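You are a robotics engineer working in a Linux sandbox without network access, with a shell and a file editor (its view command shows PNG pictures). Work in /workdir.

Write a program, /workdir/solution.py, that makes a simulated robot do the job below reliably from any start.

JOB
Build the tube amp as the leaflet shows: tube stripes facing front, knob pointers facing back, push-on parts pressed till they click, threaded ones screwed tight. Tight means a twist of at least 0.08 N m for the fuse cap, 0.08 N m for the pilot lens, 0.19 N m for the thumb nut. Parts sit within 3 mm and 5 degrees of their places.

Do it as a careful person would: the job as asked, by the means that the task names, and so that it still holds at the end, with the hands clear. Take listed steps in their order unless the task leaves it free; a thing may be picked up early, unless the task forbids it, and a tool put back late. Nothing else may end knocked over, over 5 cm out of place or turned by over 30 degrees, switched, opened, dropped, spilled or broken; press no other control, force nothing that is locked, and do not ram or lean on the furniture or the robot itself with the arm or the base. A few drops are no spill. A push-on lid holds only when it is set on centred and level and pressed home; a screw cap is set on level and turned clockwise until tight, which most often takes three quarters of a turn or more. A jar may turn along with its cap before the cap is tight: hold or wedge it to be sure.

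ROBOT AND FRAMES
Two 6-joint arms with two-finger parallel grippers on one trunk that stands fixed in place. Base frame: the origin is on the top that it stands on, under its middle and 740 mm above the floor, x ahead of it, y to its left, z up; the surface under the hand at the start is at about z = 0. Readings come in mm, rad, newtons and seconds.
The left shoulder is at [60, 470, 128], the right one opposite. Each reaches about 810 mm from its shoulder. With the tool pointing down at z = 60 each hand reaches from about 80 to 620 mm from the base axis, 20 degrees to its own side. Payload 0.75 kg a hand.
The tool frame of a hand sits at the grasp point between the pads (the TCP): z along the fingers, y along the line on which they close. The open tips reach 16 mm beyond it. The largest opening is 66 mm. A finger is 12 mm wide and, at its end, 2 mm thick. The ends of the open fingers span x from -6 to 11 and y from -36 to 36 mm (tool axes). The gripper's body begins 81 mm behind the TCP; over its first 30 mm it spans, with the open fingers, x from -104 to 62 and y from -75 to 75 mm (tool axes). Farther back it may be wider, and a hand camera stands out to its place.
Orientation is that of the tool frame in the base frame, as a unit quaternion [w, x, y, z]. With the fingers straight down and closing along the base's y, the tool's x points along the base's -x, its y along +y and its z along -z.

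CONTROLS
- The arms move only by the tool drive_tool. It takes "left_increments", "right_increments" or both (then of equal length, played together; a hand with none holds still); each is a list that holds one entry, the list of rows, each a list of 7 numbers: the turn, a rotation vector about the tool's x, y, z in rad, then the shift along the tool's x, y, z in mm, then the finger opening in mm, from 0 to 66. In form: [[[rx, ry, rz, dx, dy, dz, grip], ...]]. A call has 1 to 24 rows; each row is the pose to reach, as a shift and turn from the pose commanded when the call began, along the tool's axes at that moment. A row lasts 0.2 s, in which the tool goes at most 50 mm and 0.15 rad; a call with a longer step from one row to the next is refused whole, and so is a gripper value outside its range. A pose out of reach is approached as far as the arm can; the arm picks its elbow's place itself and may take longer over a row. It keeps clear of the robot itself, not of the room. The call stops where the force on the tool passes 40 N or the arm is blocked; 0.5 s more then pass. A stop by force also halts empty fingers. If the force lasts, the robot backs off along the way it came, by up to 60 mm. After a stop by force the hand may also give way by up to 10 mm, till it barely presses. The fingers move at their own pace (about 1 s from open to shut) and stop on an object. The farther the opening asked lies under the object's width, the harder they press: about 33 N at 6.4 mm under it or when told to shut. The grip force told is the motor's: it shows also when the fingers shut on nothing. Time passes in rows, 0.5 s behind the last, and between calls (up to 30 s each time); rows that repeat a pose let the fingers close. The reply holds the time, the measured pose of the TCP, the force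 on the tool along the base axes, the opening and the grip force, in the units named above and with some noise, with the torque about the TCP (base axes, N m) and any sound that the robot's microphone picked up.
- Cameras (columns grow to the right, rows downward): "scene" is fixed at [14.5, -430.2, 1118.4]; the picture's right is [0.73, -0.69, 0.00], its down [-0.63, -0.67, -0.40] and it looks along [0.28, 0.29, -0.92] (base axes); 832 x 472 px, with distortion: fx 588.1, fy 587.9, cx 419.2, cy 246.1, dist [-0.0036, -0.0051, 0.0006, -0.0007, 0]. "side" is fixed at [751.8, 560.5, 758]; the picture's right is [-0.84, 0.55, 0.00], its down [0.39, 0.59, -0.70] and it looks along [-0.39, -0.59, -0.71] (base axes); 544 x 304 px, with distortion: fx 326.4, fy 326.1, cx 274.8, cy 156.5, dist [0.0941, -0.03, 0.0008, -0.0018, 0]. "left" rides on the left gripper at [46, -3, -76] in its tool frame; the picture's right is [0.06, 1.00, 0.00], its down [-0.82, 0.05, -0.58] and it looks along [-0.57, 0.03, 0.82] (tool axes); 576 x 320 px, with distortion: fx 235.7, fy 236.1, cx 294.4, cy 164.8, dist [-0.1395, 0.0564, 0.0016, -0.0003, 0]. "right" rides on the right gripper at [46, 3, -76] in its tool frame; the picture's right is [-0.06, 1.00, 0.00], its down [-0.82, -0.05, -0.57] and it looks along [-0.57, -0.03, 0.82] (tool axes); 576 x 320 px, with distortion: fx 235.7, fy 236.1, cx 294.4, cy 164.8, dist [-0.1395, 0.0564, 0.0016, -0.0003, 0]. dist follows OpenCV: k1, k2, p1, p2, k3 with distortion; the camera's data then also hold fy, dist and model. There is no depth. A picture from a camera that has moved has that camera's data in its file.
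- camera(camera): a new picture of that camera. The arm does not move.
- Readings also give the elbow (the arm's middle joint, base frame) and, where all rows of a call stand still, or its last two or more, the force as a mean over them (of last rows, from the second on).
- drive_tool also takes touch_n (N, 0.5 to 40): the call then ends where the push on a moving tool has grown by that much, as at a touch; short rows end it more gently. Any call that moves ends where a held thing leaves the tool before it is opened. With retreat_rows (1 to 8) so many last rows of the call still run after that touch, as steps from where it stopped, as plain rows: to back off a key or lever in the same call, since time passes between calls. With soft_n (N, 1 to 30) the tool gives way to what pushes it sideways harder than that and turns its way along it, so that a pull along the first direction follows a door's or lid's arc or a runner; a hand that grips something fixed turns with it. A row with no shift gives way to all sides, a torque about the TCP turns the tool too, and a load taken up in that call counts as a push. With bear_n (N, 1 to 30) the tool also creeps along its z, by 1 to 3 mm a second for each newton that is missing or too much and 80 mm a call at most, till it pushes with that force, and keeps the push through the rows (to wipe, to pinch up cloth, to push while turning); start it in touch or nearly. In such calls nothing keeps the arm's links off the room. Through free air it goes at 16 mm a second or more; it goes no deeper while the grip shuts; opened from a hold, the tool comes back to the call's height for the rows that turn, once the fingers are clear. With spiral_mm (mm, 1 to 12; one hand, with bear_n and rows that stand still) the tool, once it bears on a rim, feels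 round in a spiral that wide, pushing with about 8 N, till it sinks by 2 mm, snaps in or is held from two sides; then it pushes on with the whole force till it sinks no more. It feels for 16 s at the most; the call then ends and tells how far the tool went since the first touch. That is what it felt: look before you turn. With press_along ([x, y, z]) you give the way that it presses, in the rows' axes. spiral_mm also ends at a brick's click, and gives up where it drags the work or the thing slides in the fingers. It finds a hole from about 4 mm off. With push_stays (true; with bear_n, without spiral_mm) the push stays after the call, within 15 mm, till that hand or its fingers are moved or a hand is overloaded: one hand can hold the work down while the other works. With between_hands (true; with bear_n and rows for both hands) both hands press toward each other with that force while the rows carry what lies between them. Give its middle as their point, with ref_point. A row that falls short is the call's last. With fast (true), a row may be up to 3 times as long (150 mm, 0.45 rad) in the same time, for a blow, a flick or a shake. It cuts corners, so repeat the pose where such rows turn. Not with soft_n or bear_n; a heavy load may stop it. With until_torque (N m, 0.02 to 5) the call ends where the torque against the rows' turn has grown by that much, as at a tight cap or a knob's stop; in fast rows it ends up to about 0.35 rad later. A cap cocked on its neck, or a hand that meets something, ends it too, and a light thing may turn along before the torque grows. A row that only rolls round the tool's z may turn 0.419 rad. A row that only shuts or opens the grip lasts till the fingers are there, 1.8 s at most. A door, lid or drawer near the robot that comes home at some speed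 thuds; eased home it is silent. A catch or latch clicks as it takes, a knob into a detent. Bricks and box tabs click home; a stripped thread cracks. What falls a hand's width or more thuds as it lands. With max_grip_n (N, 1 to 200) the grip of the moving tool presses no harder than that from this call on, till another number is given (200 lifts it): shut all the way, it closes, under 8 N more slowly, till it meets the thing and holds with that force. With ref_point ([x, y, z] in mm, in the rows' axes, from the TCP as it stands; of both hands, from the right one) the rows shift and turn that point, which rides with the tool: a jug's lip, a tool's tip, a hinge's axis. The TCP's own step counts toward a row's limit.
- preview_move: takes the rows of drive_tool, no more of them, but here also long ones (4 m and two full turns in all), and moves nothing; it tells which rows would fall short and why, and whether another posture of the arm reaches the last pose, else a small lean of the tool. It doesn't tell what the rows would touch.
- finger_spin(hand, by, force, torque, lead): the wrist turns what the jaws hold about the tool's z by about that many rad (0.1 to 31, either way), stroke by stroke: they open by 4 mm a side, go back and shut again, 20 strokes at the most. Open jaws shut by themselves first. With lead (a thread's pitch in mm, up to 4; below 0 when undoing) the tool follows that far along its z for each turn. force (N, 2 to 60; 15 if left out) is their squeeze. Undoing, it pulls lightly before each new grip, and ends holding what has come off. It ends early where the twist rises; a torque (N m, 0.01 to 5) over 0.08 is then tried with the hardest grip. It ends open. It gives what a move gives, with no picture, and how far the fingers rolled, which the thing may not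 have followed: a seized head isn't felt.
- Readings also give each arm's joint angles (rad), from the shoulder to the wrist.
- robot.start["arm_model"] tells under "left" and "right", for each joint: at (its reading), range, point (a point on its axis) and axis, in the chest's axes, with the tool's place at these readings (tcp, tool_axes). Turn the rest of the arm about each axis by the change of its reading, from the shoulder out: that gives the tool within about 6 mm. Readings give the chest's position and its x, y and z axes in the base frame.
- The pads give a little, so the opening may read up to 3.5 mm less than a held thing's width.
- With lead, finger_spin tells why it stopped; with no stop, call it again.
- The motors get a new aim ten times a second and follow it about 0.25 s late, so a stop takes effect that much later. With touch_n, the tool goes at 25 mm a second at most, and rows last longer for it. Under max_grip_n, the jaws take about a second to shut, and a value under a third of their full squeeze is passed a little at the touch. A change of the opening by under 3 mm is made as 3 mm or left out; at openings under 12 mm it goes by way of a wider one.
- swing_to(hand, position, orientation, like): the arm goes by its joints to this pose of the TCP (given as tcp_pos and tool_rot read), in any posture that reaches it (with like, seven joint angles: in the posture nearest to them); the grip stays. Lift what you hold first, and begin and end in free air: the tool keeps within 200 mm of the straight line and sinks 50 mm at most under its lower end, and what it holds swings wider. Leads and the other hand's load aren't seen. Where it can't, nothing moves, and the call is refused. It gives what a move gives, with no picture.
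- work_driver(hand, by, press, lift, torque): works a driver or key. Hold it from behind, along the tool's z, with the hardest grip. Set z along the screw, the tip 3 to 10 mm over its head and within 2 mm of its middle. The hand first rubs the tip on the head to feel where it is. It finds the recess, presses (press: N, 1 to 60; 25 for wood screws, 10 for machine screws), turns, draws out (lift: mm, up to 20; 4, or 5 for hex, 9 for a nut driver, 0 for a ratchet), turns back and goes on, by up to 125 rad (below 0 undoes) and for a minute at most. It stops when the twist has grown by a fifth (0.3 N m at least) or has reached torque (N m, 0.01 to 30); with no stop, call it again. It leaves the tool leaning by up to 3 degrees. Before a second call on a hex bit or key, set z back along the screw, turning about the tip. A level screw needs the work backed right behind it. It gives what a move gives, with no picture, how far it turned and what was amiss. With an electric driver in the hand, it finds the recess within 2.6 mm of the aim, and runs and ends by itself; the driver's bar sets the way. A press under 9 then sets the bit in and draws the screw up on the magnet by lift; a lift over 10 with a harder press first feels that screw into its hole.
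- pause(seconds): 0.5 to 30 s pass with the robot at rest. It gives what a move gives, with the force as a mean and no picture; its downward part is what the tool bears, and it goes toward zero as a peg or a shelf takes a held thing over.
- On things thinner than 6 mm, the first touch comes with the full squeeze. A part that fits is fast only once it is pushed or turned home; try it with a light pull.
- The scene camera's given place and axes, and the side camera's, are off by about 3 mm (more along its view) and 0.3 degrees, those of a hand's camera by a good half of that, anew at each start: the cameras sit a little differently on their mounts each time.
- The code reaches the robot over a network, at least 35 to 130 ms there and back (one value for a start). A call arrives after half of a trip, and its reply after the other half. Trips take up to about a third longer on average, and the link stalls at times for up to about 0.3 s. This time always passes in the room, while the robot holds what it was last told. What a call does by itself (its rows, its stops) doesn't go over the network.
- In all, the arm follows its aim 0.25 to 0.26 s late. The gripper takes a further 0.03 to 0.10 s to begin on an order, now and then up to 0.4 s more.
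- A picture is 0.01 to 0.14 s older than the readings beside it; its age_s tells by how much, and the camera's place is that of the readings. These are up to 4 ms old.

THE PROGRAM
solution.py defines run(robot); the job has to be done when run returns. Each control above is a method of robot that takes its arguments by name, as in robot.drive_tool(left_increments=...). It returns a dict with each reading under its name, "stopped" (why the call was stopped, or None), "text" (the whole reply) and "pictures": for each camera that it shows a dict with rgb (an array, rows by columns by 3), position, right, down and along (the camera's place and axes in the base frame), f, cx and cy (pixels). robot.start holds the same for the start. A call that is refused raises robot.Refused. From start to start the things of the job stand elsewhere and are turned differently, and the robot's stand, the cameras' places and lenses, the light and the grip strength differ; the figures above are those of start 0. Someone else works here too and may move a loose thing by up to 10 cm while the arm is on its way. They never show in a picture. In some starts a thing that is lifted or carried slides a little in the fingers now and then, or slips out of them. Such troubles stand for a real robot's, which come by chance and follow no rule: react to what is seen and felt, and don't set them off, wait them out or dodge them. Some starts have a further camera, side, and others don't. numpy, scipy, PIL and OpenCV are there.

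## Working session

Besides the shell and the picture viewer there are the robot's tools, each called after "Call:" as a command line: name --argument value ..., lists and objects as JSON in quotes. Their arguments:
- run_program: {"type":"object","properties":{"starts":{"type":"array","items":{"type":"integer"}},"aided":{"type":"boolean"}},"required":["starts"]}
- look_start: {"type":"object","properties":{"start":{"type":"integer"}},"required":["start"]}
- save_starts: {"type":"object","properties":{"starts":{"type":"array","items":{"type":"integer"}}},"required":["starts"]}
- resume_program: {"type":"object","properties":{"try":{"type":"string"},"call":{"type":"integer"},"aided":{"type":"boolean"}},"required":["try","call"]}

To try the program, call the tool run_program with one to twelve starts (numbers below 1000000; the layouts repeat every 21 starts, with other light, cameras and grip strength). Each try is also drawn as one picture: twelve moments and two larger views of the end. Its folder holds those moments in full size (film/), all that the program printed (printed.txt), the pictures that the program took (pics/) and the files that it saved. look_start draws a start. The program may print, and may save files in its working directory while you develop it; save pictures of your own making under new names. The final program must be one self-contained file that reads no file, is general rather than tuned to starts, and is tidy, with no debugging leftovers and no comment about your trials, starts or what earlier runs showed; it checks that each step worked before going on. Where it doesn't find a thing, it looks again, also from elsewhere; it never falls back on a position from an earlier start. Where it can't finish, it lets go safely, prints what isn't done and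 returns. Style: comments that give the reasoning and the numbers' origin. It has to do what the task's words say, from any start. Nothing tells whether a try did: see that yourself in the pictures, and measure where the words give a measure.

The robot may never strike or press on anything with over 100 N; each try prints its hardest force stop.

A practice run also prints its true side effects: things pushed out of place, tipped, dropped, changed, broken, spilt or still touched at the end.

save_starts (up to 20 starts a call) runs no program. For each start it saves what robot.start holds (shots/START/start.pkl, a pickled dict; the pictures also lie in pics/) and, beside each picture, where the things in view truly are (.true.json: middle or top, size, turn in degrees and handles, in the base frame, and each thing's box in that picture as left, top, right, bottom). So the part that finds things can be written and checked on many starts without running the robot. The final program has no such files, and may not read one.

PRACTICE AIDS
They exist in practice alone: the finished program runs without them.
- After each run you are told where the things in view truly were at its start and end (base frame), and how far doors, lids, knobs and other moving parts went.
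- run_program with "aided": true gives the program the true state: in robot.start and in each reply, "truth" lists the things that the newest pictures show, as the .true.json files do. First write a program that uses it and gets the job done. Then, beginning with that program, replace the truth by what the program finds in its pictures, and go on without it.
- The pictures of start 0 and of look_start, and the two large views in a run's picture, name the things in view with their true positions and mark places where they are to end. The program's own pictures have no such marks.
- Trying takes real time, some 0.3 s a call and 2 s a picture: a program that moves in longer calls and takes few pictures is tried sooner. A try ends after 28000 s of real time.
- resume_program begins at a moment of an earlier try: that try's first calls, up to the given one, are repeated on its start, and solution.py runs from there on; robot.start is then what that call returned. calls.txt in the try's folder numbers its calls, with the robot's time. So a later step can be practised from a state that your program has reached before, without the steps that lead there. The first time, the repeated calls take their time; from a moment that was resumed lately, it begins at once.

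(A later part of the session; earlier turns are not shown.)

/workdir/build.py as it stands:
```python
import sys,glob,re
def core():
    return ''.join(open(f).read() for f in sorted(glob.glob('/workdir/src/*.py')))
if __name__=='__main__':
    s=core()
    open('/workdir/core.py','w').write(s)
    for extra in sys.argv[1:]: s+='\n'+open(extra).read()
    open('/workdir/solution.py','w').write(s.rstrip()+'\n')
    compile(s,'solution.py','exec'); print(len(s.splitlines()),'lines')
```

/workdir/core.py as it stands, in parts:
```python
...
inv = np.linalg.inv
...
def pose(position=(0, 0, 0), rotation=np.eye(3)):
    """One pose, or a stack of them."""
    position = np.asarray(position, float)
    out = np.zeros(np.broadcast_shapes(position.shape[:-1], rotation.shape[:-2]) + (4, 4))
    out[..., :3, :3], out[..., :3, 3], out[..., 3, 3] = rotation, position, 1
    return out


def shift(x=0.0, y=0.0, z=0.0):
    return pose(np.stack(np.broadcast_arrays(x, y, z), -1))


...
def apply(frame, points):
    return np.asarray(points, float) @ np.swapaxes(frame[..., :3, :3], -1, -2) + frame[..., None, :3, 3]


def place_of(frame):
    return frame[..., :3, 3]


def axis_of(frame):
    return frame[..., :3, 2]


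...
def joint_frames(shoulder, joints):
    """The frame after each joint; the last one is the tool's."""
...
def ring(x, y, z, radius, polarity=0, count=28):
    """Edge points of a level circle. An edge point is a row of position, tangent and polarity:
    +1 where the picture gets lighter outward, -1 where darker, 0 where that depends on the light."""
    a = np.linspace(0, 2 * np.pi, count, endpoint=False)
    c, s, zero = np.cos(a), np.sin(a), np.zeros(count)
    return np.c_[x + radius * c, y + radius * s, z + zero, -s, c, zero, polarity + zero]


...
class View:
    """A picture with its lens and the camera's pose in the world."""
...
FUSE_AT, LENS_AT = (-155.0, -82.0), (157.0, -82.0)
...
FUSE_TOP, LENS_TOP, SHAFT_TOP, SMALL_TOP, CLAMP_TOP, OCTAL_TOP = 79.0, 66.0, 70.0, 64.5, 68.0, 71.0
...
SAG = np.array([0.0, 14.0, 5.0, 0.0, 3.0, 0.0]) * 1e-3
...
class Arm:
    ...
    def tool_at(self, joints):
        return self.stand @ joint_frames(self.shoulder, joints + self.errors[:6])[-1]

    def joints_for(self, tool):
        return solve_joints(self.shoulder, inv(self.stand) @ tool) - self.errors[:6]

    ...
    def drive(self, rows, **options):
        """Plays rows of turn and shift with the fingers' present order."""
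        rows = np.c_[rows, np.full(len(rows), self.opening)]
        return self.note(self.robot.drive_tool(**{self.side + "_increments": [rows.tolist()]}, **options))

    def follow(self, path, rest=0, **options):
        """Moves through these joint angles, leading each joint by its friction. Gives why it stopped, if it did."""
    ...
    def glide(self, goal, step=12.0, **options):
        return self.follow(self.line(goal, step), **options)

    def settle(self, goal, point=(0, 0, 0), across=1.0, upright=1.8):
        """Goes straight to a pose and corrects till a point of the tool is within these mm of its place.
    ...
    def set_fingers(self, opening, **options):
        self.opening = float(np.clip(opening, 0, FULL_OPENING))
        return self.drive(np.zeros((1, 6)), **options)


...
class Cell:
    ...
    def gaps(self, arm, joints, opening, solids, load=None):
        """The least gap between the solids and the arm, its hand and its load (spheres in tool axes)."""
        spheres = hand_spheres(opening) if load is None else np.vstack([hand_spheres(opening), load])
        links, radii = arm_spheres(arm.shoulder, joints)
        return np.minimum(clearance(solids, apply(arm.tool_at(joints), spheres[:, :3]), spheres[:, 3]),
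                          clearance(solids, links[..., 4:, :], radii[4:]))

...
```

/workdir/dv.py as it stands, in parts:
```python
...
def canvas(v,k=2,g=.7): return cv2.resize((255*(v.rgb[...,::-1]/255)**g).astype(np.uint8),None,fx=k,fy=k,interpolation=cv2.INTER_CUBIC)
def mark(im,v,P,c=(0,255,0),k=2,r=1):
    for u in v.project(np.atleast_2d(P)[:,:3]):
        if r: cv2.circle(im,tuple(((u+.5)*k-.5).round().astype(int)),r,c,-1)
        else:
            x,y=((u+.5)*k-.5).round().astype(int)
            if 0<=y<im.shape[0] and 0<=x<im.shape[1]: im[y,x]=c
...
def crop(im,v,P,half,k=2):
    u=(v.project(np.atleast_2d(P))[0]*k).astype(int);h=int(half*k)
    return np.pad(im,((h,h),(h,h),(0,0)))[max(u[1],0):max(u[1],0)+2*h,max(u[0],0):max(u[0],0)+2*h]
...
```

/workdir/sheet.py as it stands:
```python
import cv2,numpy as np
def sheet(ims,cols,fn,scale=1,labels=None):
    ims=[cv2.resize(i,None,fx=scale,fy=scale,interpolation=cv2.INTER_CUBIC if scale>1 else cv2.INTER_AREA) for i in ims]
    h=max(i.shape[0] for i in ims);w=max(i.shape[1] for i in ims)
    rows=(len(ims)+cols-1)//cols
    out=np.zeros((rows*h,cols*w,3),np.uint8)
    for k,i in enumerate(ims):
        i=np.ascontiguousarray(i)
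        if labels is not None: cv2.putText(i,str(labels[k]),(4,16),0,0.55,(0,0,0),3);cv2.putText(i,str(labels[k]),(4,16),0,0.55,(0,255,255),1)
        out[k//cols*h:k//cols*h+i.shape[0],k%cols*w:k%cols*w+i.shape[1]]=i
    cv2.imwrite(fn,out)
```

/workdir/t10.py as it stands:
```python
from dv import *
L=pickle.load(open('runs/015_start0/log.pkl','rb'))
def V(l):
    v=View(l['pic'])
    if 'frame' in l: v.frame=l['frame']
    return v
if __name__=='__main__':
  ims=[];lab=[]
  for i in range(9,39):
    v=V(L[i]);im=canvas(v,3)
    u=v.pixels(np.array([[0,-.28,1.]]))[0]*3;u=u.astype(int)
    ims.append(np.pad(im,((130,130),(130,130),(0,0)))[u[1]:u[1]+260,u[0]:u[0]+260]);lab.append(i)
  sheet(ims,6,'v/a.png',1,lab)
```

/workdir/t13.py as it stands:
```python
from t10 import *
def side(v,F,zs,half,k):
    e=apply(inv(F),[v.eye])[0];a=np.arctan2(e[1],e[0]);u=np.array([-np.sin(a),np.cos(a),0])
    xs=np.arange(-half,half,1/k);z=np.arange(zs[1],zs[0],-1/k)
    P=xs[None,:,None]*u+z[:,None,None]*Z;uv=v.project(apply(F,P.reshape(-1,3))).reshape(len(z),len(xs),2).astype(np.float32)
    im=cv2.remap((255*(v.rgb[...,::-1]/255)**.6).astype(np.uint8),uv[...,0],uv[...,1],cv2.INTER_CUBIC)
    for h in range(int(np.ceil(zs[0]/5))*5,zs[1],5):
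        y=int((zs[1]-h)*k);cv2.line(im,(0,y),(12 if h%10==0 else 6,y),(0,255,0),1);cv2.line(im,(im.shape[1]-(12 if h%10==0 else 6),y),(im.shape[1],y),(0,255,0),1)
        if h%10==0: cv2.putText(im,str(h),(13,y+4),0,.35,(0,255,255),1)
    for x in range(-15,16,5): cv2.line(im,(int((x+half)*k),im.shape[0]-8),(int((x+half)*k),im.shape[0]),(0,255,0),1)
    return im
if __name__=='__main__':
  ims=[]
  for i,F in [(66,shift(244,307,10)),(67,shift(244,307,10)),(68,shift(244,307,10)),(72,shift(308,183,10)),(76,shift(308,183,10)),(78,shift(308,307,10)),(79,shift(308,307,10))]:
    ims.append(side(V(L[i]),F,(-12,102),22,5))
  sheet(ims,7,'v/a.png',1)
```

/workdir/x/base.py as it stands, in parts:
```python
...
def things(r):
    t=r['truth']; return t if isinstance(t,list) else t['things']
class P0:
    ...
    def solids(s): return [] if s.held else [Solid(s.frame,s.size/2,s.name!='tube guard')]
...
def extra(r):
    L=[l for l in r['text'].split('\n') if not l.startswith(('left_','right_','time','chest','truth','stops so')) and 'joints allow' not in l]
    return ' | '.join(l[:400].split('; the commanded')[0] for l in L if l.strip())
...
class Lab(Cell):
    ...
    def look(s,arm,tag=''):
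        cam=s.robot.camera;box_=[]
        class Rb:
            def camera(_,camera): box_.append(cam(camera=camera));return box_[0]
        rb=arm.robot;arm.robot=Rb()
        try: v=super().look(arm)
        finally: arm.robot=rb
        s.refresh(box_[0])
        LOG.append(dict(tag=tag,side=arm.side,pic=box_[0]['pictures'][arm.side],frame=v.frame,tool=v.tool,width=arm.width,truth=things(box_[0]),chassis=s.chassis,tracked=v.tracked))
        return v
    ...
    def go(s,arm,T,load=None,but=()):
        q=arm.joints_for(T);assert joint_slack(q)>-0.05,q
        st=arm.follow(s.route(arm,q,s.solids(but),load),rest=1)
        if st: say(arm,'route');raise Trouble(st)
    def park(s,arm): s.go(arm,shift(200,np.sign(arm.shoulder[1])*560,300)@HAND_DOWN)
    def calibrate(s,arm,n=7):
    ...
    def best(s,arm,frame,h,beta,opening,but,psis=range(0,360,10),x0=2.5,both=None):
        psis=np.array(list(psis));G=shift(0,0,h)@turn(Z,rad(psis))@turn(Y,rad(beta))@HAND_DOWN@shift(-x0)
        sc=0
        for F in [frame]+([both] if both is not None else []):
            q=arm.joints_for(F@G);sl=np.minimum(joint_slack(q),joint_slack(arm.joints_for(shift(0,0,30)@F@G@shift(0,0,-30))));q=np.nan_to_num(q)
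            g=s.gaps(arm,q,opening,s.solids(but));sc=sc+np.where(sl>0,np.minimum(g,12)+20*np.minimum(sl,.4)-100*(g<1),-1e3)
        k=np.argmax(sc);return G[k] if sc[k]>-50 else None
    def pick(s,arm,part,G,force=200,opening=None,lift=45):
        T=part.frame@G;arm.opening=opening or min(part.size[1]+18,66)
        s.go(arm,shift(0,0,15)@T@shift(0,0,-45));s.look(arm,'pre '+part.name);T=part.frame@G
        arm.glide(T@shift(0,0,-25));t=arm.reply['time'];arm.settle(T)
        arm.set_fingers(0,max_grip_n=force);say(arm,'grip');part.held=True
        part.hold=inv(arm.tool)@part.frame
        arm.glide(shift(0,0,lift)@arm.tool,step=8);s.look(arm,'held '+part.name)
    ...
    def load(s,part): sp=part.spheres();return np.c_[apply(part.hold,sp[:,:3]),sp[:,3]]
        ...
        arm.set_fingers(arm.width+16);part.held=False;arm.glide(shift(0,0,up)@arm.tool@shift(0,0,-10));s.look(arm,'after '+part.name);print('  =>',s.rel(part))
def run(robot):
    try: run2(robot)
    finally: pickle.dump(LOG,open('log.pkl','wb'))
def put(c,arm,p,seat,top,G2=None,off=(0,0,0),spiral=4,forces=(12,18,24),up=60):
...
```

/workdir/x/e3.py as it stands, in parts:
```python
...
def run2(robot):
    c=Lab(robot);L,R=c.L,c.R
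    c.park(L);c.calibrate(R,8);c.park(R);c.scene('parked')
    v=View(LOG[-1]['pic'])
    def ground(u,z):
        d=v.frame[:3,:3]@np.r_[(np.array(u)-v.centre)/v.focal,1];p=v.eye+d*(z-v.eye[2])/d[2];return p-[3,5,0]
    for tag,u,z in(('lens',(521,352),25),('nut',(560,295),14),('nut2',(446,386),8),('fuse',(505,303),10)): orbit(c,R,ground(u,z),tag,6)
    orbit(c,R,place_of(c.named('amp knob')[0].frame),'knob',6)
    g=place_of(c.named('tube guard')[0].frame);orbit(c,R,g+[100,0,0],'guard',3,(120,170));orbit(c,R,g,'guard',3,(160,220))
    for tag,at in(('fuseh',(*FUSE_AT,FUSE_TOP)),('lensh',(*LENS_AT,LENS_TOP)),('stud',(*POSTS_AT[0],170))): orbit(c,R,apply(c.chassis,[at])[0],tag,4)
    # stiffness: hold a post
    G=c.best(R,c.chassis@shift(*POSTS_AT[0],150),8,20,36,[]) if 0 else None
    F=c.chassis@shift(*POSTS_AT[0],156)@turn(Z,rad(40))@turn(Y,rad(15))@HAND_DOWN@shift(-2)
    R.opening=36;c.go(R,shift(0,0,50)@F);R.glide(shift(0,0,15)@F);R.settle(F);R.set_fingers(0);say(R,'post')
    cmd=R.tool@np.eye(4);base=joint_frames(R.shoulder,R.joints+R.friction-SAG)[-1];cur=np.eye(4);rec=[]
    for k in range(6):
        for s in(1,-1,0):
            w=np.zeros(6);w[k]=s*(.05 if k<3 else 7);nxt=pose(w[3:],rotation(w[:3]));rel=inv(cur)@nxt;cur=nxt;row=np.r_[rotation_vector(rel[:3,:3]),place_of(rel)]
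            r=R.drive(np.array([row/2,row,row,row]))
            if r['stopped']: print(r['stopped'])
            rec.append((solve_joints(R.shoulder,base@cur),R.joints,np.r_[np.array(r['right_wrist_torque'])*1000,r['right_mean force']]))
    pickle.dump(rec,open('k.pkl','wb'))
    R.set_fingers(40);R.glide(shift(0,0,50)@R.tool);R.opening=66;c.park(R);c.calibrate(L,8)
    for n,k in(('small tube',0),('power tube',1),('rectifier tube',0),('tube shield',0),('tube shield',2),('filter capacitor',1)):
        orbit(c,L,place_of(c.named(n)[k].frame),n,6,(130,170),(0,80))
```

Call:
run_program --starts '[0]' --aided true

```text
start 0: the program ran to its end; ended at 169 s after 41 calls; force stops 0; side effects: amp jewel is still touched; picture: runs/017_start0/film.png
truly, at the start (base frame, mm): amp chassis middle [307.0, -47.0, 90.0], turned 5.0 degrees; tube guard middle [351.0, -458.0, 24.0], turned -1.0 degrees; small tube middle [244.0, 307.0, 38.0], turned -90.0 degrees; tube shield middle [435.0, 213.0, 23.0], turned -47.0 degrees; small tube middle [244.0, 245.0, 38.0], turned -90.0 degrees; tube shield middle [427.0, 325.0, 23.0], turned 166.0 degrees; small tube middle [244.0, 183.0, 38.0], turned -90.0 degrees; tube shield middle [372.0, 183.0, 39.0], turned -90.0 degrees; power tube middle [308.0, 245.0, 56.0], turned -65.0 degrees; power tube middle [308.0, 183.0, 56.0], turned -125.0 degrees; rectifier tube middle [308.0, 307.0, 52.0], turned -75.0 degrees; filter capacitor middle [398.0, 279.0, 22.0], turned 79.0 degrees; filter capacitor middle [432.0, 157.0, 22.0], turned 144.0 degrees; amp knob middle [257.0, -329.0, 17.0], turned -141.0 degrees; amp knob middle [317.0, -330.0, 17.0], turned -61.0 degrees; amp knob middle [377.0, -330.0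, 17.0], turned -21.0 degrees
truly, at the end (base frame, mm): amp chassis middle [307.0, -47.0, 90.0], turned 5.0 degrees; tube guard middle [351.0, -458.0, 24.0], turned -1.0 degrees; small tube middle [244.0, 307.0, 38.0], turned -90.0 degrees; tube shield middle [435.0, 213.0, 23.0], turned -47.0 degrees; small tube middle [244.0, 245.0, 38.0], turned -90.0 degrees; tube shield middle [427.0, 325.0, 23.0], turned 166.0 degrees; small tube middle [244.0, 183.0, 38.0], turned -90.0 degrees; tube shield middle [372.0, 183.0, 39.0], turned -90.0 degrees; power tube middle [308.0, 245.0, 56.0], turned -65.0 degrees; power tube middle [308.0, 183.0, 56.0], turned -125.0 degrees; rectifier tube middle [308.0, 307.0, 52.0], turned -75.0 degrees; filter capacitor middle [398.0, 279.0, 22.0], turned 79.0 degrees; filter capacitor middle [432.0, 157.0, 22.0], turned 144.0 degrees; amp knob middle [257.0, -329.0, 17.0], turned -141.0 degrees; amp knob middle [317.0, -330.0, 17.0], turned -61.0 degrees; amp knob middle [377.0, -330.0, 17.0], turned -21.0 degrees
  grip: t=54.7 tcp=[ 331.  -371.    30.3] w=23.4 F=[-1.1 -2.   0.5] T=[  9. -13.  -2.] 
  near: z=[ 471.4 -113.4   90.9] w=23.4 F=[12.7 10.1  2.5] Tz=-0.012 q6=0.50 
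  bear 8 {}: t=63.7 tcp=[ 471.3 -113.5   86.2] w=23.4 F=[ 6.6  5.2 10.5] T=[-27.  35.   4.] 
  spin: z=[ 470.6 -114.9   86.6] w=23.5 F=[3.  3.5 1.9] Tz=-0.082 q6=2.63 fingers rolled: 2.147 | strokes: 5 | stopped: the arm has no room for the strokes
  spin: z=[ 470.2 -115.7   87.3] w=23.4 F=[4.3 3.2 3.4] Tz=-0.050 q6=2.63 fingers rolled: 0.559 | strokes: 3 | stopped: the arm has no room for the strokes
  spin: z=[ 469.8 -115.8   87.6] w=23.5 F=[4.  2.7 1.4] Tz=-0.100 q6=2.92 fingers rolled: 2.339 | strokes: 5 | stopped: the arm has no room for the strokes
```

```bash
cd /workdir && tail -12 runs/017_start0/calls.txt | cut -c1-300; cat > show.py <<'E'
import sys
from dv import *
d=sys.argv[1];L=pickle.load(open(glob.glob(f'runs/{d}*')[0]+'/log.pkl','rb'))
sel=[l for l in L if l['tag']!='cal'][eval('slice(%s)'%sys.argv[2]) if len(sys.argv)>2 else slice(None)]
ims=[]
for l in sel:
    v=View(l['pic']);im=canvas(v,1)
    ims.append(im[30:290,150:440] if l['side']!='scene' else im)
sheet(ims,4,'v/a.png',1.35,[l['tag'] for l in sel])
E
python3 show.py 017
```

```text
30 59.6 s camera
31 60.4 s drive_tool
32 61.4 s drive_tool
33 61.4 s camera
34 63.7 s drive_tool
35 63.7 s camera
36 102.2 s finger_spin
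37 102.2 s camera
38 129.4 s finger_spin
39 129.4 s camera
40 169.2 s finger_spin
41 169.2 s camera
```

View /workdir/v/a.png

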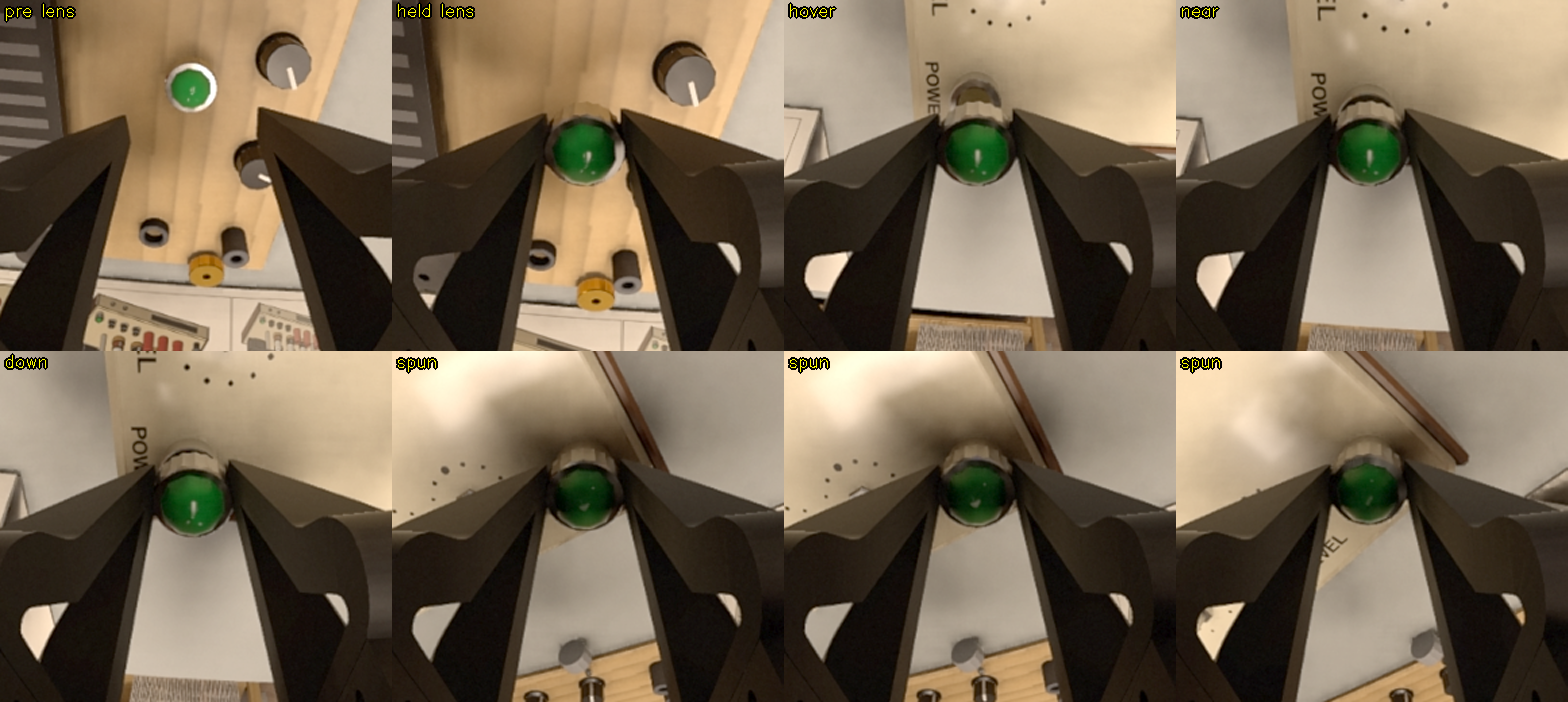

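```bash
cd /workdir && cat > x/e5.py <<'E'
def tq(a,tag):
    r=a.reply;T=np.array(r[a.side+'_wrist_torque']);Tr=joint_frames(a.shoulder,a.joints)[-1];print(f"  {tag}: p={place_of(a.tool)} w={a.width} F={a.force} Tz={T@axis_of(Tr):.3f} q6={a.joints[5]:.2f} {extra(r)}")
def roll(a,ang,**kw):
    n=int(np.ceil(abs(ang)/.3));rows=np.zeros((n,6));rows[:,2]=np.linspace(0,ang,n+1)[1:];return a.drive(rows,**kw)
def run2(robot):
    c=Lab(robot);L,R=c.L,c.R;R.opening=0
    tq(R,'start')
    for k in range(4):
        R.set_fingers(34);roll(R,-2.0-R.joints[5]);R.set_fingers(0,max_grip_n=15);tq(R,'grip')
        for j in range(5):
            roll(R,.6,bear_n=5);tq(R,'roll')
        c.look(R,'stroke')
E
python3 build.py x/base.py x/e5.py
```

```text
892 lines
```

Call:
resume_program --try "017_start0" --call 35 --aided true

```text
start 0: the program ran to its end; ended at 113 s after 40 calls; force stops 0; side effects: amp chassis is still touched; picture: runs/018_start0/film.png
truly, at the start (base frame, mm): amp chassis middle [307.0, -47.0, 90.0], turned 5.0 degrees; tube guard middle [351.0, -458.0, 24.0], turned -1.0 degrees; small tube middle [244.0, 307.0, 38.0], turned -90.0 degrees; tube shield middle [435.0, 213.0, 23.0], turned -47.0 degrees; small tube middle [244.0, 245.0, 38.0], turned -90.0 degrees; tube shield middle [427.0, 325.0, 23.0], turned 166.0 degrees; small tube middle [244.0, 183.0, 38.0], turned -90.0 degrees; tube shield middle [372.0, 183.0, 39.0], turned -90.0 degrees; power tube middle [308.0, 245.0, 56.0], turned -65.0 degrees; power tube middle [308.0, 183.0, 56.0], turned -125.0 degrees; rectifier tube middle [308.0, 307.0, 52.0], turned -75.0 degrees; filter capacitor middle [398.0, 279.0, 22.0], turned 79.0 degrees; filter capacitor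 middle [432.0, 157.0, 22.0], turned 144.0 degrees; amp knob middle [257.0, -329.0, 17.0], turned -141.0 degrees; amp knob middle [317.0, -330.0, 17.0], turned -61.0 degrees; amp knob middle [377.0, -330.0, 17.0], turned -21.0 degrees
truly, at the end (base frame, mm): amp chassis middle [305.0, -54.0, 90.0], turned 3.0 degrees; tube guard middle [351.0, -458.0, 24.0], turned -1.0 degrees; small tube middle [244.0, 307.0, 38.0], turned -90.0 degrees; tube shield middle [435.0, 213.0, 23.0], turned -47.0 degrees; small tube middle [244.0, 245.0, 38.0], turned -90.0 degrees; tube shield middle [427.0, 325.0, 23.0], turned 166.0 degrees; small tube middle [244.0, 183.0, 38.0], turned -90.0 degrees; tube shield middle [372.0, 183.0, 39.0], turned -90.0 degrees; power tube middle [308.0, 245.0, 56.0], turned -65.0 degrees; power tube middle [308.0, 183.0, 56.0], turned -125.0 degrees; rectifier tube middle [308.0, 307.0, 52.0], turned -75.0 degrees; filter capacitor middle [398.0, 279.0, 22.0], turned 79.0 degrees; filter capacitor middle [432.0, 157.0, 22.0], turned 144.0 degrees; amp knob middle [257.0, -329.0, 17.0], turned -141.0 degrees; amp knob middle [317.0, -330.0, 17.0], turned -61.0 degrees; amp knob middle [377.0, -330.0, 17.0], turned -21.0 degrees
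  start: p=[ 470.1 -110.3   87.3] w=23.4 F=[4.  4.  8.7] Tz=0.085 q6=0.50 
  grip: p=[ 470.7 -109.    84.4] w=25.4 F=[5.3 5.8 3.9] Tz=0.020 q6=-2.00 
  roll: p=[ 471.  -108.8   84.9] w=25.4 F=[4.  2.7 3.4] Tz=-0.024 q6=-1.40 
  roll: p=[ 472.3 -110.1   84.2] w=25.4 F=[-4.1 -3.4  9.9] Tz=-0.054 q6=-0.80 
  roll: p=[ 472.4 -110.5   84.1] w=25.4 F=[ 0.3 -2.  10.2] Tz=-0.047 q6=-0.20 
  roll: p=[ 472.9 -111.2   83.9] w=25.1 F=[-6.1 -7.2  6. ] Tz=-0.089 q6=0.39 
  roll: p=[ 472.6 -111.    83.2] w=24.1 F=[-3.1 -3.2  9.7] Tz=-0.052 q6=0.99 
  grip: p=[ 467.2 -108.6   73.3] w=20.8 F=[-9.9 -7.8  4.9] Tz=0.670 q6=-1.27 
  roll: p=[ 469.7 -108.7   73.6] w=20.8 F=[-9.6 -7.5  8.3] Tz=-0.214 q6=-0.72 
  roll: p=[ 474.4 -107.5   73.9] w=21.0 F=[-3.6 -4.   0. ] Tz=-0.103 q6=-0.12 
  roll: p=[ 481.9 -110.9   73.9] w=19.0 F=[ 9.6  3.6 10.6] Tz=-0.101 q6=0.49 
  roll: p=[ 487.6 -121.2   74.3] w=0.7 F=[ -0.9 -12.7   3.5] Tz=-0.104 q6=1.09 
  roll: p=[ 488.1 -120.7   74.5] w=0.0 F=[-5.4 -4.8 -1.8] Tz=0.010 q6=1.10 stopped in row 1 (right hand): the held thing left the tool
  grip: p=[ 489.  -119.9   80.3] w=0.0 F=[-4.7 -3.2 -0.3] Tz=-0.012 q6=-2.00 
  roll: p=[ 491.7 -121.1   78.8] w=0.0 F=[3.  2.6 3.6] Tz=-0.052 q6=-1.41 
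  roll: p=[ 491.4 -120.9   73.2] w=0.0 F=[-5.6 -5.   0.1] Tz=-0.018 q6=-0.81 
  roll: p=[ 494.9 -123.    72.9] w=0.0 F=[ 4.7  0.3 10.5] Tz=-0.052 q6=-0.22 
  roll: p=[ 496.8 -125.6   72.9] w=0.0 F=[ 2.8 -3.   7. ] Tz=-0.082 q6=0.38 
  roll: p=[ 496.9 -125.6   72.8] w=0.0 F=[ 5.2 -0.8  9.8] Tz=-0.086 q6=0.99 
  grip: p=[ 492.7 -121.5   70.4] w=0.0 F=[-0.7 -1.   2.1] Tz=0.014 q6=-2.00 
  roll: p=[ 492.6 -122.1   69. ] w=0.0 F=[-5.  -3.6 -2.7] Tz=0.027 q6=-1.95 stopped in row 2 (right hand): the arm was blocked (hand on something outside)
  roll: p=[ 494.8 -128.1   71.1] w=0.0 F=[-3.5 -5.  -1.9] Tz=-0.031 q6=-1.92 stopped in row 2 (right hand): the arm was blocked (hand on something outside)
  roll: p=[ 494.9 -125.2   71.2] w=0.0 F=[2.1 0.5 2.7] Tz=-0.018 q6=-1.34 
  roll: p=[ 495.6 -123.7   69.3] w=0.0 F=[-2.6 -3.3  2.7] Tz=-0.036 q6=-0.74 
  roll: p=[ 500.5 -125.5   68. ] w=0.0 F=[7.5 1.7 8.8] Tz=-0.057 q6=-0.14
```

```bash
cd /workdir
cat > x/e5.py <<'E'
def manual(c,name,centre,size):
    p=P0(dict(name=name,centre=centre,size=size,yaw=0,tilt=0));c.parts.append(p);return p
def tq(a,tag,S=None):
    r=a.reply;T=np.array(r[a.side+'_wrist_torque']);Tr=joint_frames(a.shoulder,a.joints)[-1];print(f"  {tag}: p={place_of(a.tool)-(0 if S is None else np.r_[S[:2],0])} w={a.width} F={a.force} Tz={T@axis_of(Tr):.3f} q6={a.joints[5]:.2f} {extra(r)}")
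def roll(a,ang,**kw):
    n=int(np.ceil(abs(ang)/.2));rows=np.zeros((n,6));rows[:,2]=np.linspace(0,ang,n+1)[1:];return a.drive(rows,**kw)
def sweep(c,arm,T,but):
    q=arm.joints_for(T);qs=np.tile(q,(59,1));qs[:,5]=np.linspace(-2.9,2.9,59);ok=c.gaps(arm,qs,34,c.solids(but))>2
    runs=[list(g) for k,g in itertools.groupby(range(59),lambda i:ok[i]) if k];r=max(runs,key=len);print('sweep',qs[r[0],5],qs[r[-1],5]);return qs[r[0]],qs[r[-1]]
def run2(robot):
    c=Lab(robot);L,R=c.L,c.R
    c.park(L);c.calibrate(R,7)
    p=manual(c,'lens',[330.5,-371.75,20.2],[24,24,8.3])
    S=c.chassis@shift(*LENS_AT,LENS_TOP+8+4.15);s=place_of(S)
    G=c.best(R,p.frame,8,0,40,[p],both=None,psis=[0,10,-10],x0=0)
    c.pick(R,p,G,force=15,opening=42)
    qa,qb=sweep(c,R,pose(s)@shift(0,0,0)@inv(p.hold),[p]);T=shift(0,0,0)@R.tool_at(qa)
    c.go(R,shift(0,0,25)@T,c.load(p));c.look(R,'hover');R.glide(shift(0,0,12)@T);R.settle(shift(0,0,3)@T,(0,0,20));c.look(R,'near');tq(R,'near',s)
    R.drive(np.zeros((8,6)),bear_n=5,push_stays=True);tq(R,'down',s);c.look(R,'down')
    for k in range(3):
        while R.joints[5]<qb[5]-.3:
            roll(R,min(.6,qb[5]-R.joints[5]),bear_n=5,push_stays=True);tq(R,'roll',s)
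        c.look(R,'stroke');R.friction=SAG.copy();z=place_of(R.tool)[2];T[2,3]=z
        R.opening=34;R.follow([R.joints]*3);tq(R,'open',s);R.glide(shift(0,0,25)@R.tool);c.look(R,'open');print(things(c.robot.camera(camera='scene'))[0]['centre'])
        R.follow(np.linspace(R.joints,R.joints_for(shift(0,0,20)@T),20));c.look(R,'back');R.settle(T);tq(R,'back',s);R.set_fingers(0,max_grip_n=15);tq(R,'grip',s)
E
python3 build.py x/base.py x/e5.py
```

```text
905 lines
```

Call:
run_program --starts '[0]' --aided true

```text
start 0: the program ran to its end; ended at 144 s after 97 calls; force stops 0; side effects: amp jewel is still touched; picture: runs/019_start0/film.png
truly, at the start (base frame, mm): amp chassis middle [307.0, -47.0, 90.0], turned 5.0 degrees; tube guard middle [351.0, -458.0, 24.0], turned -1.0 degrees; small tube middle [244.0, 307.0, 38.0], turned -90.0 degrees; tube shield middle [435.0, 213.0, 23.0], turned -47.0 degrees; small tube middle [244.0, 245.0, 38.0], turned -90.0 degrees; tube shield middle [427.0, 325.0, 23.0], turned 166.0 degrees; small tube middle [244.0, 183.0, 38.0], turned -90.0 degrees; tube shield middle [372.0, 183.0, 39.0], turned -90.0 degrees; power tube middle [308.0, 245.0, 56.0], turned -65.0 degrees; power tube middle [308.0, 183.0, 56.0], turned -125.0 degrees; rectifier tube middle [308.0, 307.0, 52.0], turned -75.0 degrees; filter capacitor middle [398.0, 279.0, 22.0], turned 79.0 degrees; filter capacitor middle [432.0, 157.0, 22.0], turned 144.0 degrees; amp knob middle [257.0, -329.0, 17.0], turned -141.0 degrees; amp knob middle [317.0, -330.0, 17.0], turned -61.0 degrees; amp knob middle [377.0, -330.0, 17.0], turned -21.0 degrees
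truly, at the end (base frame, mm): amp chassis middle [307.0, -47.0, 90.0], turned 5.0 degrees; tube guard middle [351.0, -458.0, 24.0], turned -1.0 degrees; small tube middle [244.0, 307.0, 38.0], turned -90.0 degrees; tube shield middle [435.0, 213.0, 23.0], turned -47.0 degrees; small tube middle [244.0, 245.0, 38.0], turned -90.0 degrees; tube shield middle [427.0, 325.0, 23.0], turned 166.0 degrees; small tube middle [244.0, 183.0, 38.0], turned -90.0 degrees; tube shield middle [372.0, 183.0, 39.0], turned -90.0 degrees; power tube middle [308.0, 245.0, 56.0], turned -65.0 degrees; power tube middle [308.0, 183.0, 56.0], turned -125.0 degrees; rectifier tube middle [308.0, 307.0, 52.0], turned -75.0 degrees; filter capacitor middle [398.0, 279.0, 22.0], turned 79.0 degrees; filter capacitor middle [432.0, 157.0, 22.0], turned 144.0 degrees; amp knob middle [257.0, -329.0, 17.0], turned -141.0 degrees; amp knob middle [317.0, -330.0, 17.0], turned -61.0 degrees; amp knob middle [377.0, -330.0, 17.0], turned -21.0 degrees
  grip: t=54.9 tcp=[ 330.9 -369.8   30.6] w=23.4 F=[0.3 0.1 0.5] T=[ 2.  4. -3.] 
sweep -1.2 2.9
  near: p=[ 0.5  2.2 90.9] w=23.4 F=[15.4 12.   1.1] Tz=-0.034 q6=-1.20 
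  down: p=[ 1.   1.  87.2] w=23.4 F=[7.2 5.1 9.7] Tz=0.017 q6=-1.20 
  roll: p=[ 0.2  1.4 87.2] w=23.4 F=[6.4 4.  8. ] Tz=-0.031 q6=-0.60 
  roll: p=[ 0.2  1.2 87. ] w=23.4 F=[-2.7 -3.1  5.1] Tz=-0.043 q6=-0.01 
  roll: p=[ 0.9  0.5 86.1] w=23.4 F=[ 6.2  4.1 10.7] Tz=-0.060 q6=0.59 
  roll: p=[ 0.8  0.2 86.4] w=23.4 F=[ 2.6  0.2 11.8] Tz=-0.029 q6=1.20 
  roll: p=[ 0.3 -0.4 86.5] w=23.4 F=[-1.1 -3.   8.7] Tz=-0.051 q6=1.79 
  roll: p=[-0.3 -0.2 86.3] w=23.4 F=[-1.6 -2.3 10.1] Tz=-0.002 q6=2.39 
  roll: p=[-0.7  0.7 86.3] w=23.4 F=[-3.7 -4.3  6.6] Tz=-0.045 q6=2.90 
  open: p=[ 1.7  3.  86.3] w=34.4 F=[2.9 1.7 3.5] Tz=-0.050 q6=2.90 
[307.0, -47.0, 90.0]
  back: p=[ 1.3  2.  85.3] w=34.4 F=[-3.7 -2.9  0.6] Tz=-0.015 q6=-1.20 
  grip: p=[-0.4  1.9 84.9] w=23.4 F=[-10.2  -7.2   2.8] Tz=0.073 q6=-1.20 
  roll: p=[ 1.1  1.8 84.8] w=23.3 F=[-7.7 -5.   5.6] Tz=-0.008 q6=-0.61 
  roll: p=[ 2.4  1.1 84.6] w=23.3 F=[ 2.4  2.6 17.8] Tz=-0.033 q6=-0.01 
  roll: p=[ 3.  -0.4 84.5] w=23.3 F=[-9.7 -8.9  4.7] Tz=-0.047 q6=0.59 
  roll: p=[ 2.6 -1.9 84.4] w=23.3 F=[-13.3 -12.2   9.3] Tz=-0.103 q6=1.19 
  roll: p=[ 1.7 -3.2 84.2] w=23.4 F=[-10.9 -10.7   7.2] Tz=-0.057 q6=1.79 
  roll: p=[ 0.2 -3.  84.1] w=23.4 F=[-5.3 -3.6 16.9] Tz=-0.050 q6=2.39 
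  roll: p=[-1.  -2.3 84. ] w=23.3 F=[-20.  -16.7   3.3] Tz=-0.050 q6=2.90 
  open: p=[ 1.9 -0.4 81.8] w=34.3 F=[-9.5 -8.2 -1.2] Tz=-0.028 q6=2.91 
[307.0, -47.0, 90.0]
  back: p=[ 1.   2.  83.1] w=34.3 F=[-2.  -2.  -4.5] Tz=0.028 q6=-1.20 
  grip: p=[-0.2  1.8 83.6] w=23.4 F=[ 7.9  6.9 -0.4] Tz=-0.012 q6=-1.19 
  roll: p=[ 0.8  1.7 83.6] w=23.4 F=[9.  7.5 5.5] Tz=-0.031 q6=-0.61 
  roll: p=[ 2.   0.8 83.4] w=23.4 F=[7.  3.8 6.3] Tz=-0.060 q6=-0.00 
  roll: p=[ 2.5 -0.2 83. ] w=23.5 F=[ 2.  -1.4  7.9] Tz=-0.039 q6=0.59 
  roll: p=[ 2.5 -1.8 83. ] w=23.5 F=[-6.2 -8.8  7. ] Tz=-0.084 q6=1.19 
  roll: p=[ 1.4 -2.7 82.8] w=23.5 F=[ 0.3 -2.7 13.9] Tz=-0.065 q6=1.79 
  roll: p=[ 0.1 -2.4 82.7] w=23.6 F=[-5.1 -6.3 10.5] Tz=-0.059 q6=2.39 
  roll: p=[-0.2 -1.1 82. ] w=23.5 F=[-15.6 -15.6   0.5] Tz=-0.078 q6=2.90 
  open: p=[ 2.1  2.2 83.9] w=34.6 F=[-10.2  -8.3  -1.7] Tz=-0.028 q6=2.90 
[307.0, -47.0, 90.0]
  back: p=[ 0.9  2.1 83.6] w=34.6 F=[6.1 5.9 3. ] Tz=-0.017 q6=-1.20 
  grip: p=[-0.7  2.6 81.8] w=23.4 F=[10.6  7.4  8.4] Tz=-0.002 q6=-1.19
```

```bash
cd /workdir && python3 - <<'E'
s=open('x/e5.py').read()
s=s.replace("T=shift(0,0,0)@R.tool_at(qa)","T=R.tool_at(qa);T[:2,3]=s[:2]").replace("range(3):\n        while","range(6):\n        while").replace("min(.6,","min(1.05,")
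s=s.replace("R.settle(T);tq(R,'back',s)","R.settle(T,across=.7)").replace(";tq(R,'open',s)","").replace(";print(things(c.robot.camera(camera='scene'))[0]['centre'])","")
open('x/e5.py','w').write(s)
s=open('x/base.py').read()
s=s.replace("tracked=v.tracked))","tracked=v.tracked,err=[(a.errors,a.doubt) for a in s.arms]))")
s=s.replace("def run(robot):\n","def run(robot):\n    import os;print(os.getcwd(),os.path.exists('/workdir/core.py'))\n")
open('x/base.py','w').write(s)
E
python3 build.py x/base.py x/e5.py
```

```text
906 lines
```

Call:
run_program --starts '[0]' --aided true

```text
start 0: the program ran to its end; ended at 205 s after 125 calls; force stops 0; side effects: amp jewel is still touched; picture: runs/020_start0/film.png
truly, at the start (base frame, mm): amp chassis middle [307.0, -47.0, 90.0], turned 5.0 degrees; tube guard middle [351.0, -458.0, 24.0], turned -1.0 degrees; small tube middle [244.0, 307.0, 38.0], turned -90.0 degrees; tube shield middle [435.0, 213.0, 23.0], turned -47.0 degrees; small tube middle [244.0, 245.0, 38.0], turned -90.0 degrees; tube shield middle [427.0, 325.0, 23.0], turned 166.0 degrees; small tube middle [244.0, 183.0, 38.0], turned -90.0 degrees; tube shield middle [372.0, 183.0, 39.0], turned -90.0 degrees; power tube middle [308.0, 245.0, 56.0], turned -65.0 degrees; power tube middle [308.0, 183.0, 56.0], turned -125.0 degrees; rectifier tube middle [308.0, 307.0, 52.0], turned -75.0 degrees; filter capacitor middle [398.0, 279.0, 22.0], turned 79.0 degrees; filter capacitor middle [432.0, 157.0, 22.0], turned 144.0 degrees; amp knob middle [257.0, -329.0, 17.0], turned -141.0 degrees; amp knob middle [317.0, -330.0, 17.0], turned -61.0 degrees; amp knob middle [377.0, -330.0, 17.0], turned -21.0 degrees
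truly, at the end (base frame, mm): amp chassis middle [307.0, -47.0, 90.0], turned 5.0 degrees; tube guard middle [351.0, -458.0, 24.0], turned -1.0 degrees; small tube middle [244.0, 307.0, 38.0], turned -90.0 degrees; tube shield middle [435.0, 213.0, 23.0], turned -47.0 degrees; small tube middle [244.0, 245.0, 38.0], turned -90.0 degrees; tube shield middle [427.0, 325.0, 23.0], turned 166.0 degrees; small tube middle [244.0, 183.0, 38.0], turned -90.0 degrees; tube shield middle [372.0, 183.0, 39.0], turned -90.0 degrees; power tube middle [308.0, 245.0, 56.0], turned -65.0 degrees; power tube middle [308.0, 183.0, 56.0], turned -125.0 degrees; rectifier tube middle [308.0, 307.0, 52.0], turned -75.0 degrees; filter capacitor middle [398.0, 279.0, 22.0], turned 79.0 degrees; filter capacitor middle [432.0, 157.0, 22.0], turned 144.0 degrees; amp knob middle [257.0, -329.0, 17.0], turned -141.0 degrees; amp knob middle [317.0, -330.0, 17.0], turned -61.0 degrees; amp knob middle [377.0, -330.0, 17.0], turned -21.0 degrees
/workdir/runs/020_start0 True
  grip: t=53.9 tcp=[ 329.7 -371.6   25.4] w=23.4 F=[ 0.  -0.1  4.8] T=[  6. -16.   1.] 
sweep -1.2 2.9
  near: p=[-0.2  1.2 85.7] w=23.4 F=[5.7 3.5 1.4] Tz=-0.036 q6=-1.19 
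  down: p=[ 1.   0.  82.6] w=23.4 F=[ 0.3 -1.3  9.2] Tz=0.003 q6=-1.19 
  roll: p=[-0.5  0.2 82.1] w=23.4 F=[ 4.8  2.5 14.5] Tz=-0.028 q6=-0.15 
  roll: p=[ 1.5  0.5 82.3] w=23.5 F=[ 4.4  3.2 15.1] Tz=-0.091 q6=0.89 
  roll: p=[ 1.5 -0.2 82. ] w=23.5 F=[-4.6 -6.3 10.3] Tz=-0.077 q6=1.94 
  roll: p=[ 0.2  1.7 82.3] w=23.4 F=[-3.9 -3.9  9.4] Tz=-0.056 q6=2.91 
  grip: p=[ 0.9  0.2 81.5] w=23.9 F=[4.8 5.2 9.1] Tz=-0.008 q6=-1.21 
  roll: p=[ 2.2  1.9 81.3] w=23.9 F=[ 3.   3.7 12.6] Tz=-0.098 q6=-0.17 
  roll: p=[ 2.2 -0.3 81.1] w=24.0 F=[ 1.5  1.2 14.6] Tz=-0.034 q6=0.88 
  roll: p=[ 1.4 -1.6 81.1] w=23.9 F=[-12.4 -11.    1.4] Tz=-0.093 q6=1.93 
  roll: p=[ 0.3 -0.4 80.8] w=23.9 F=[-6.9 -5.3  7.7] Tz=-0.028 q6=2.90 
  grip: p=[-0.3  1.1 83.8] w=23.5 F=[ 6.7  5.1 10. ] Tz=0.035 q6=-1.20 
  roll: p=[ 1.3  1.  83.5] w=23.5 F=[ 6.5  4.5 14.5] Tz=-0.046 q6=-0.16 
  roll: p=[ 2.1 -1.1 82.9] w=23.6 F=[-4.  -6.6 13.8] Tz=-0.031 q6=0.89 
  roll: p=[ 0.8 -2.3 82.9] w=23.6 F=[-9.9 -9.9  4.3] Tz=-0.085 q6=1.93 
  roll: p=[ 0.2 -0.7 81.6] w=23.8 F=[-0.5 -1.4 14.6] Tz=-0.068 q6=2.91 
  grip: p=[-0.3  0.6 81.9] w=23.5 F=[2.2 0.7 7.7] Tz=-0.017 q6=-1.20 
  roll: p=[ 1.4  0.9 80.6] w=23.8 F=[ 4.3  3.2 17.1] Tz=-0.045 q6=-0.15 
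  roll: p=[ 2.1 -0.7 80. ] w=23.5 F=[ 4.5  0.9 16.7] Tz=0.005 q6=0.89 
  roll: p=[ 0.9 -2.4 79.9] w=23.5 F=[-0.4 -3.6 13.4] Tz=-0.078 q6=1.94 
  roll: p=[-0.9 -1.9 80. ] w=23.4 F=[-11.5 -11.1   5.4] Tz=-0.041 q6=2.90 
  grip: p=[ 0.3 -0.5 81.2] w=23.5 F=[-1.4 -2.   3.6] Tz=-0.019 q6=-1.21 
  roll: p=[ 0.3 -0.5 81. ] w=23.5 F=[ 0.4 -0.1  5.3] Tz=-0.008 q6=-0.16 
  roll: p=[ 0.3 -0.4 80.6] w=23.6 F=[ 3.9  2.2 18.7] Tz=-0.025 q6=0.89 
  roll: p=[ 0.3 -0.6 80.4] w=23.6 F=[ 2.6  1.7 14.3] Tz=-0.027 q6=1.94 
  roll: p=[ 0.1 -0.6 80.3] w=23.6 F=[-1.  -1.2  8.4] Tz=-0.038 q6=2.90 
  grip: p=[ 0.1  0.4 82. ] w=23.8 F=[-4.9 -5.8 -0.5] Tz=-0.021 q6=-1.20 
  roll: p=[ 0.7  0.  81.7] w=23.6 F=[-3.1 -3.   3.2] Tz=-0.028 q6=-0.16 
  roll: p=[ 1.  -0.8 81.2] w=23.6 F=[-0.4 -3.1  7.6] Tz=-0.058 q6=0.89 
  roll: p=[ 0.4 -1.6 81. ] w=23.6 F=[-6.3 -7.5  7.1] Tz=-0.077 q6=1.94 
  roll: p=[-0.3 -1.3 80.8] w=23.6 F=[ 2.  -0.2 16.2] Tz=-0.035 q6=2.90 
  grip: p=[ 0.  -0.1 82.2] w=23.8 F=[-9.9 -9.5  0.6] Tz=-0.022 q6=-1.20
```

```bash
cd /workdir && cat > t14.py <<'E'
from t13 import *
ims=[];lab=[]
for d in('019','020'):
  L=pickle.load(open(glob.glob(f'runs/{d}*')[0]+'/log.pkl','rb'))
  for l in L:
    if l['tag'] in('near','down','open','back'):
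        v=V(l);im=canvas(v,3,.6);F=l['chassis']@shift(*LENS_AT)
        for z,r in((66,10),(82.3-8,12)): mark(im,v,apply(F,ring(0,0,z,r,0,24)[:,:3]),(0,0,255) if z==66 else (255,255,0),3,1)
        ims.append(crop(im,v,apply(F,[[0,0,72]]),36,3));lab.append(d+l['tag'])
sheet(ims,7,'v/a.png',1,lab)
E
python3 t14.py
```

```text
(no output)
```

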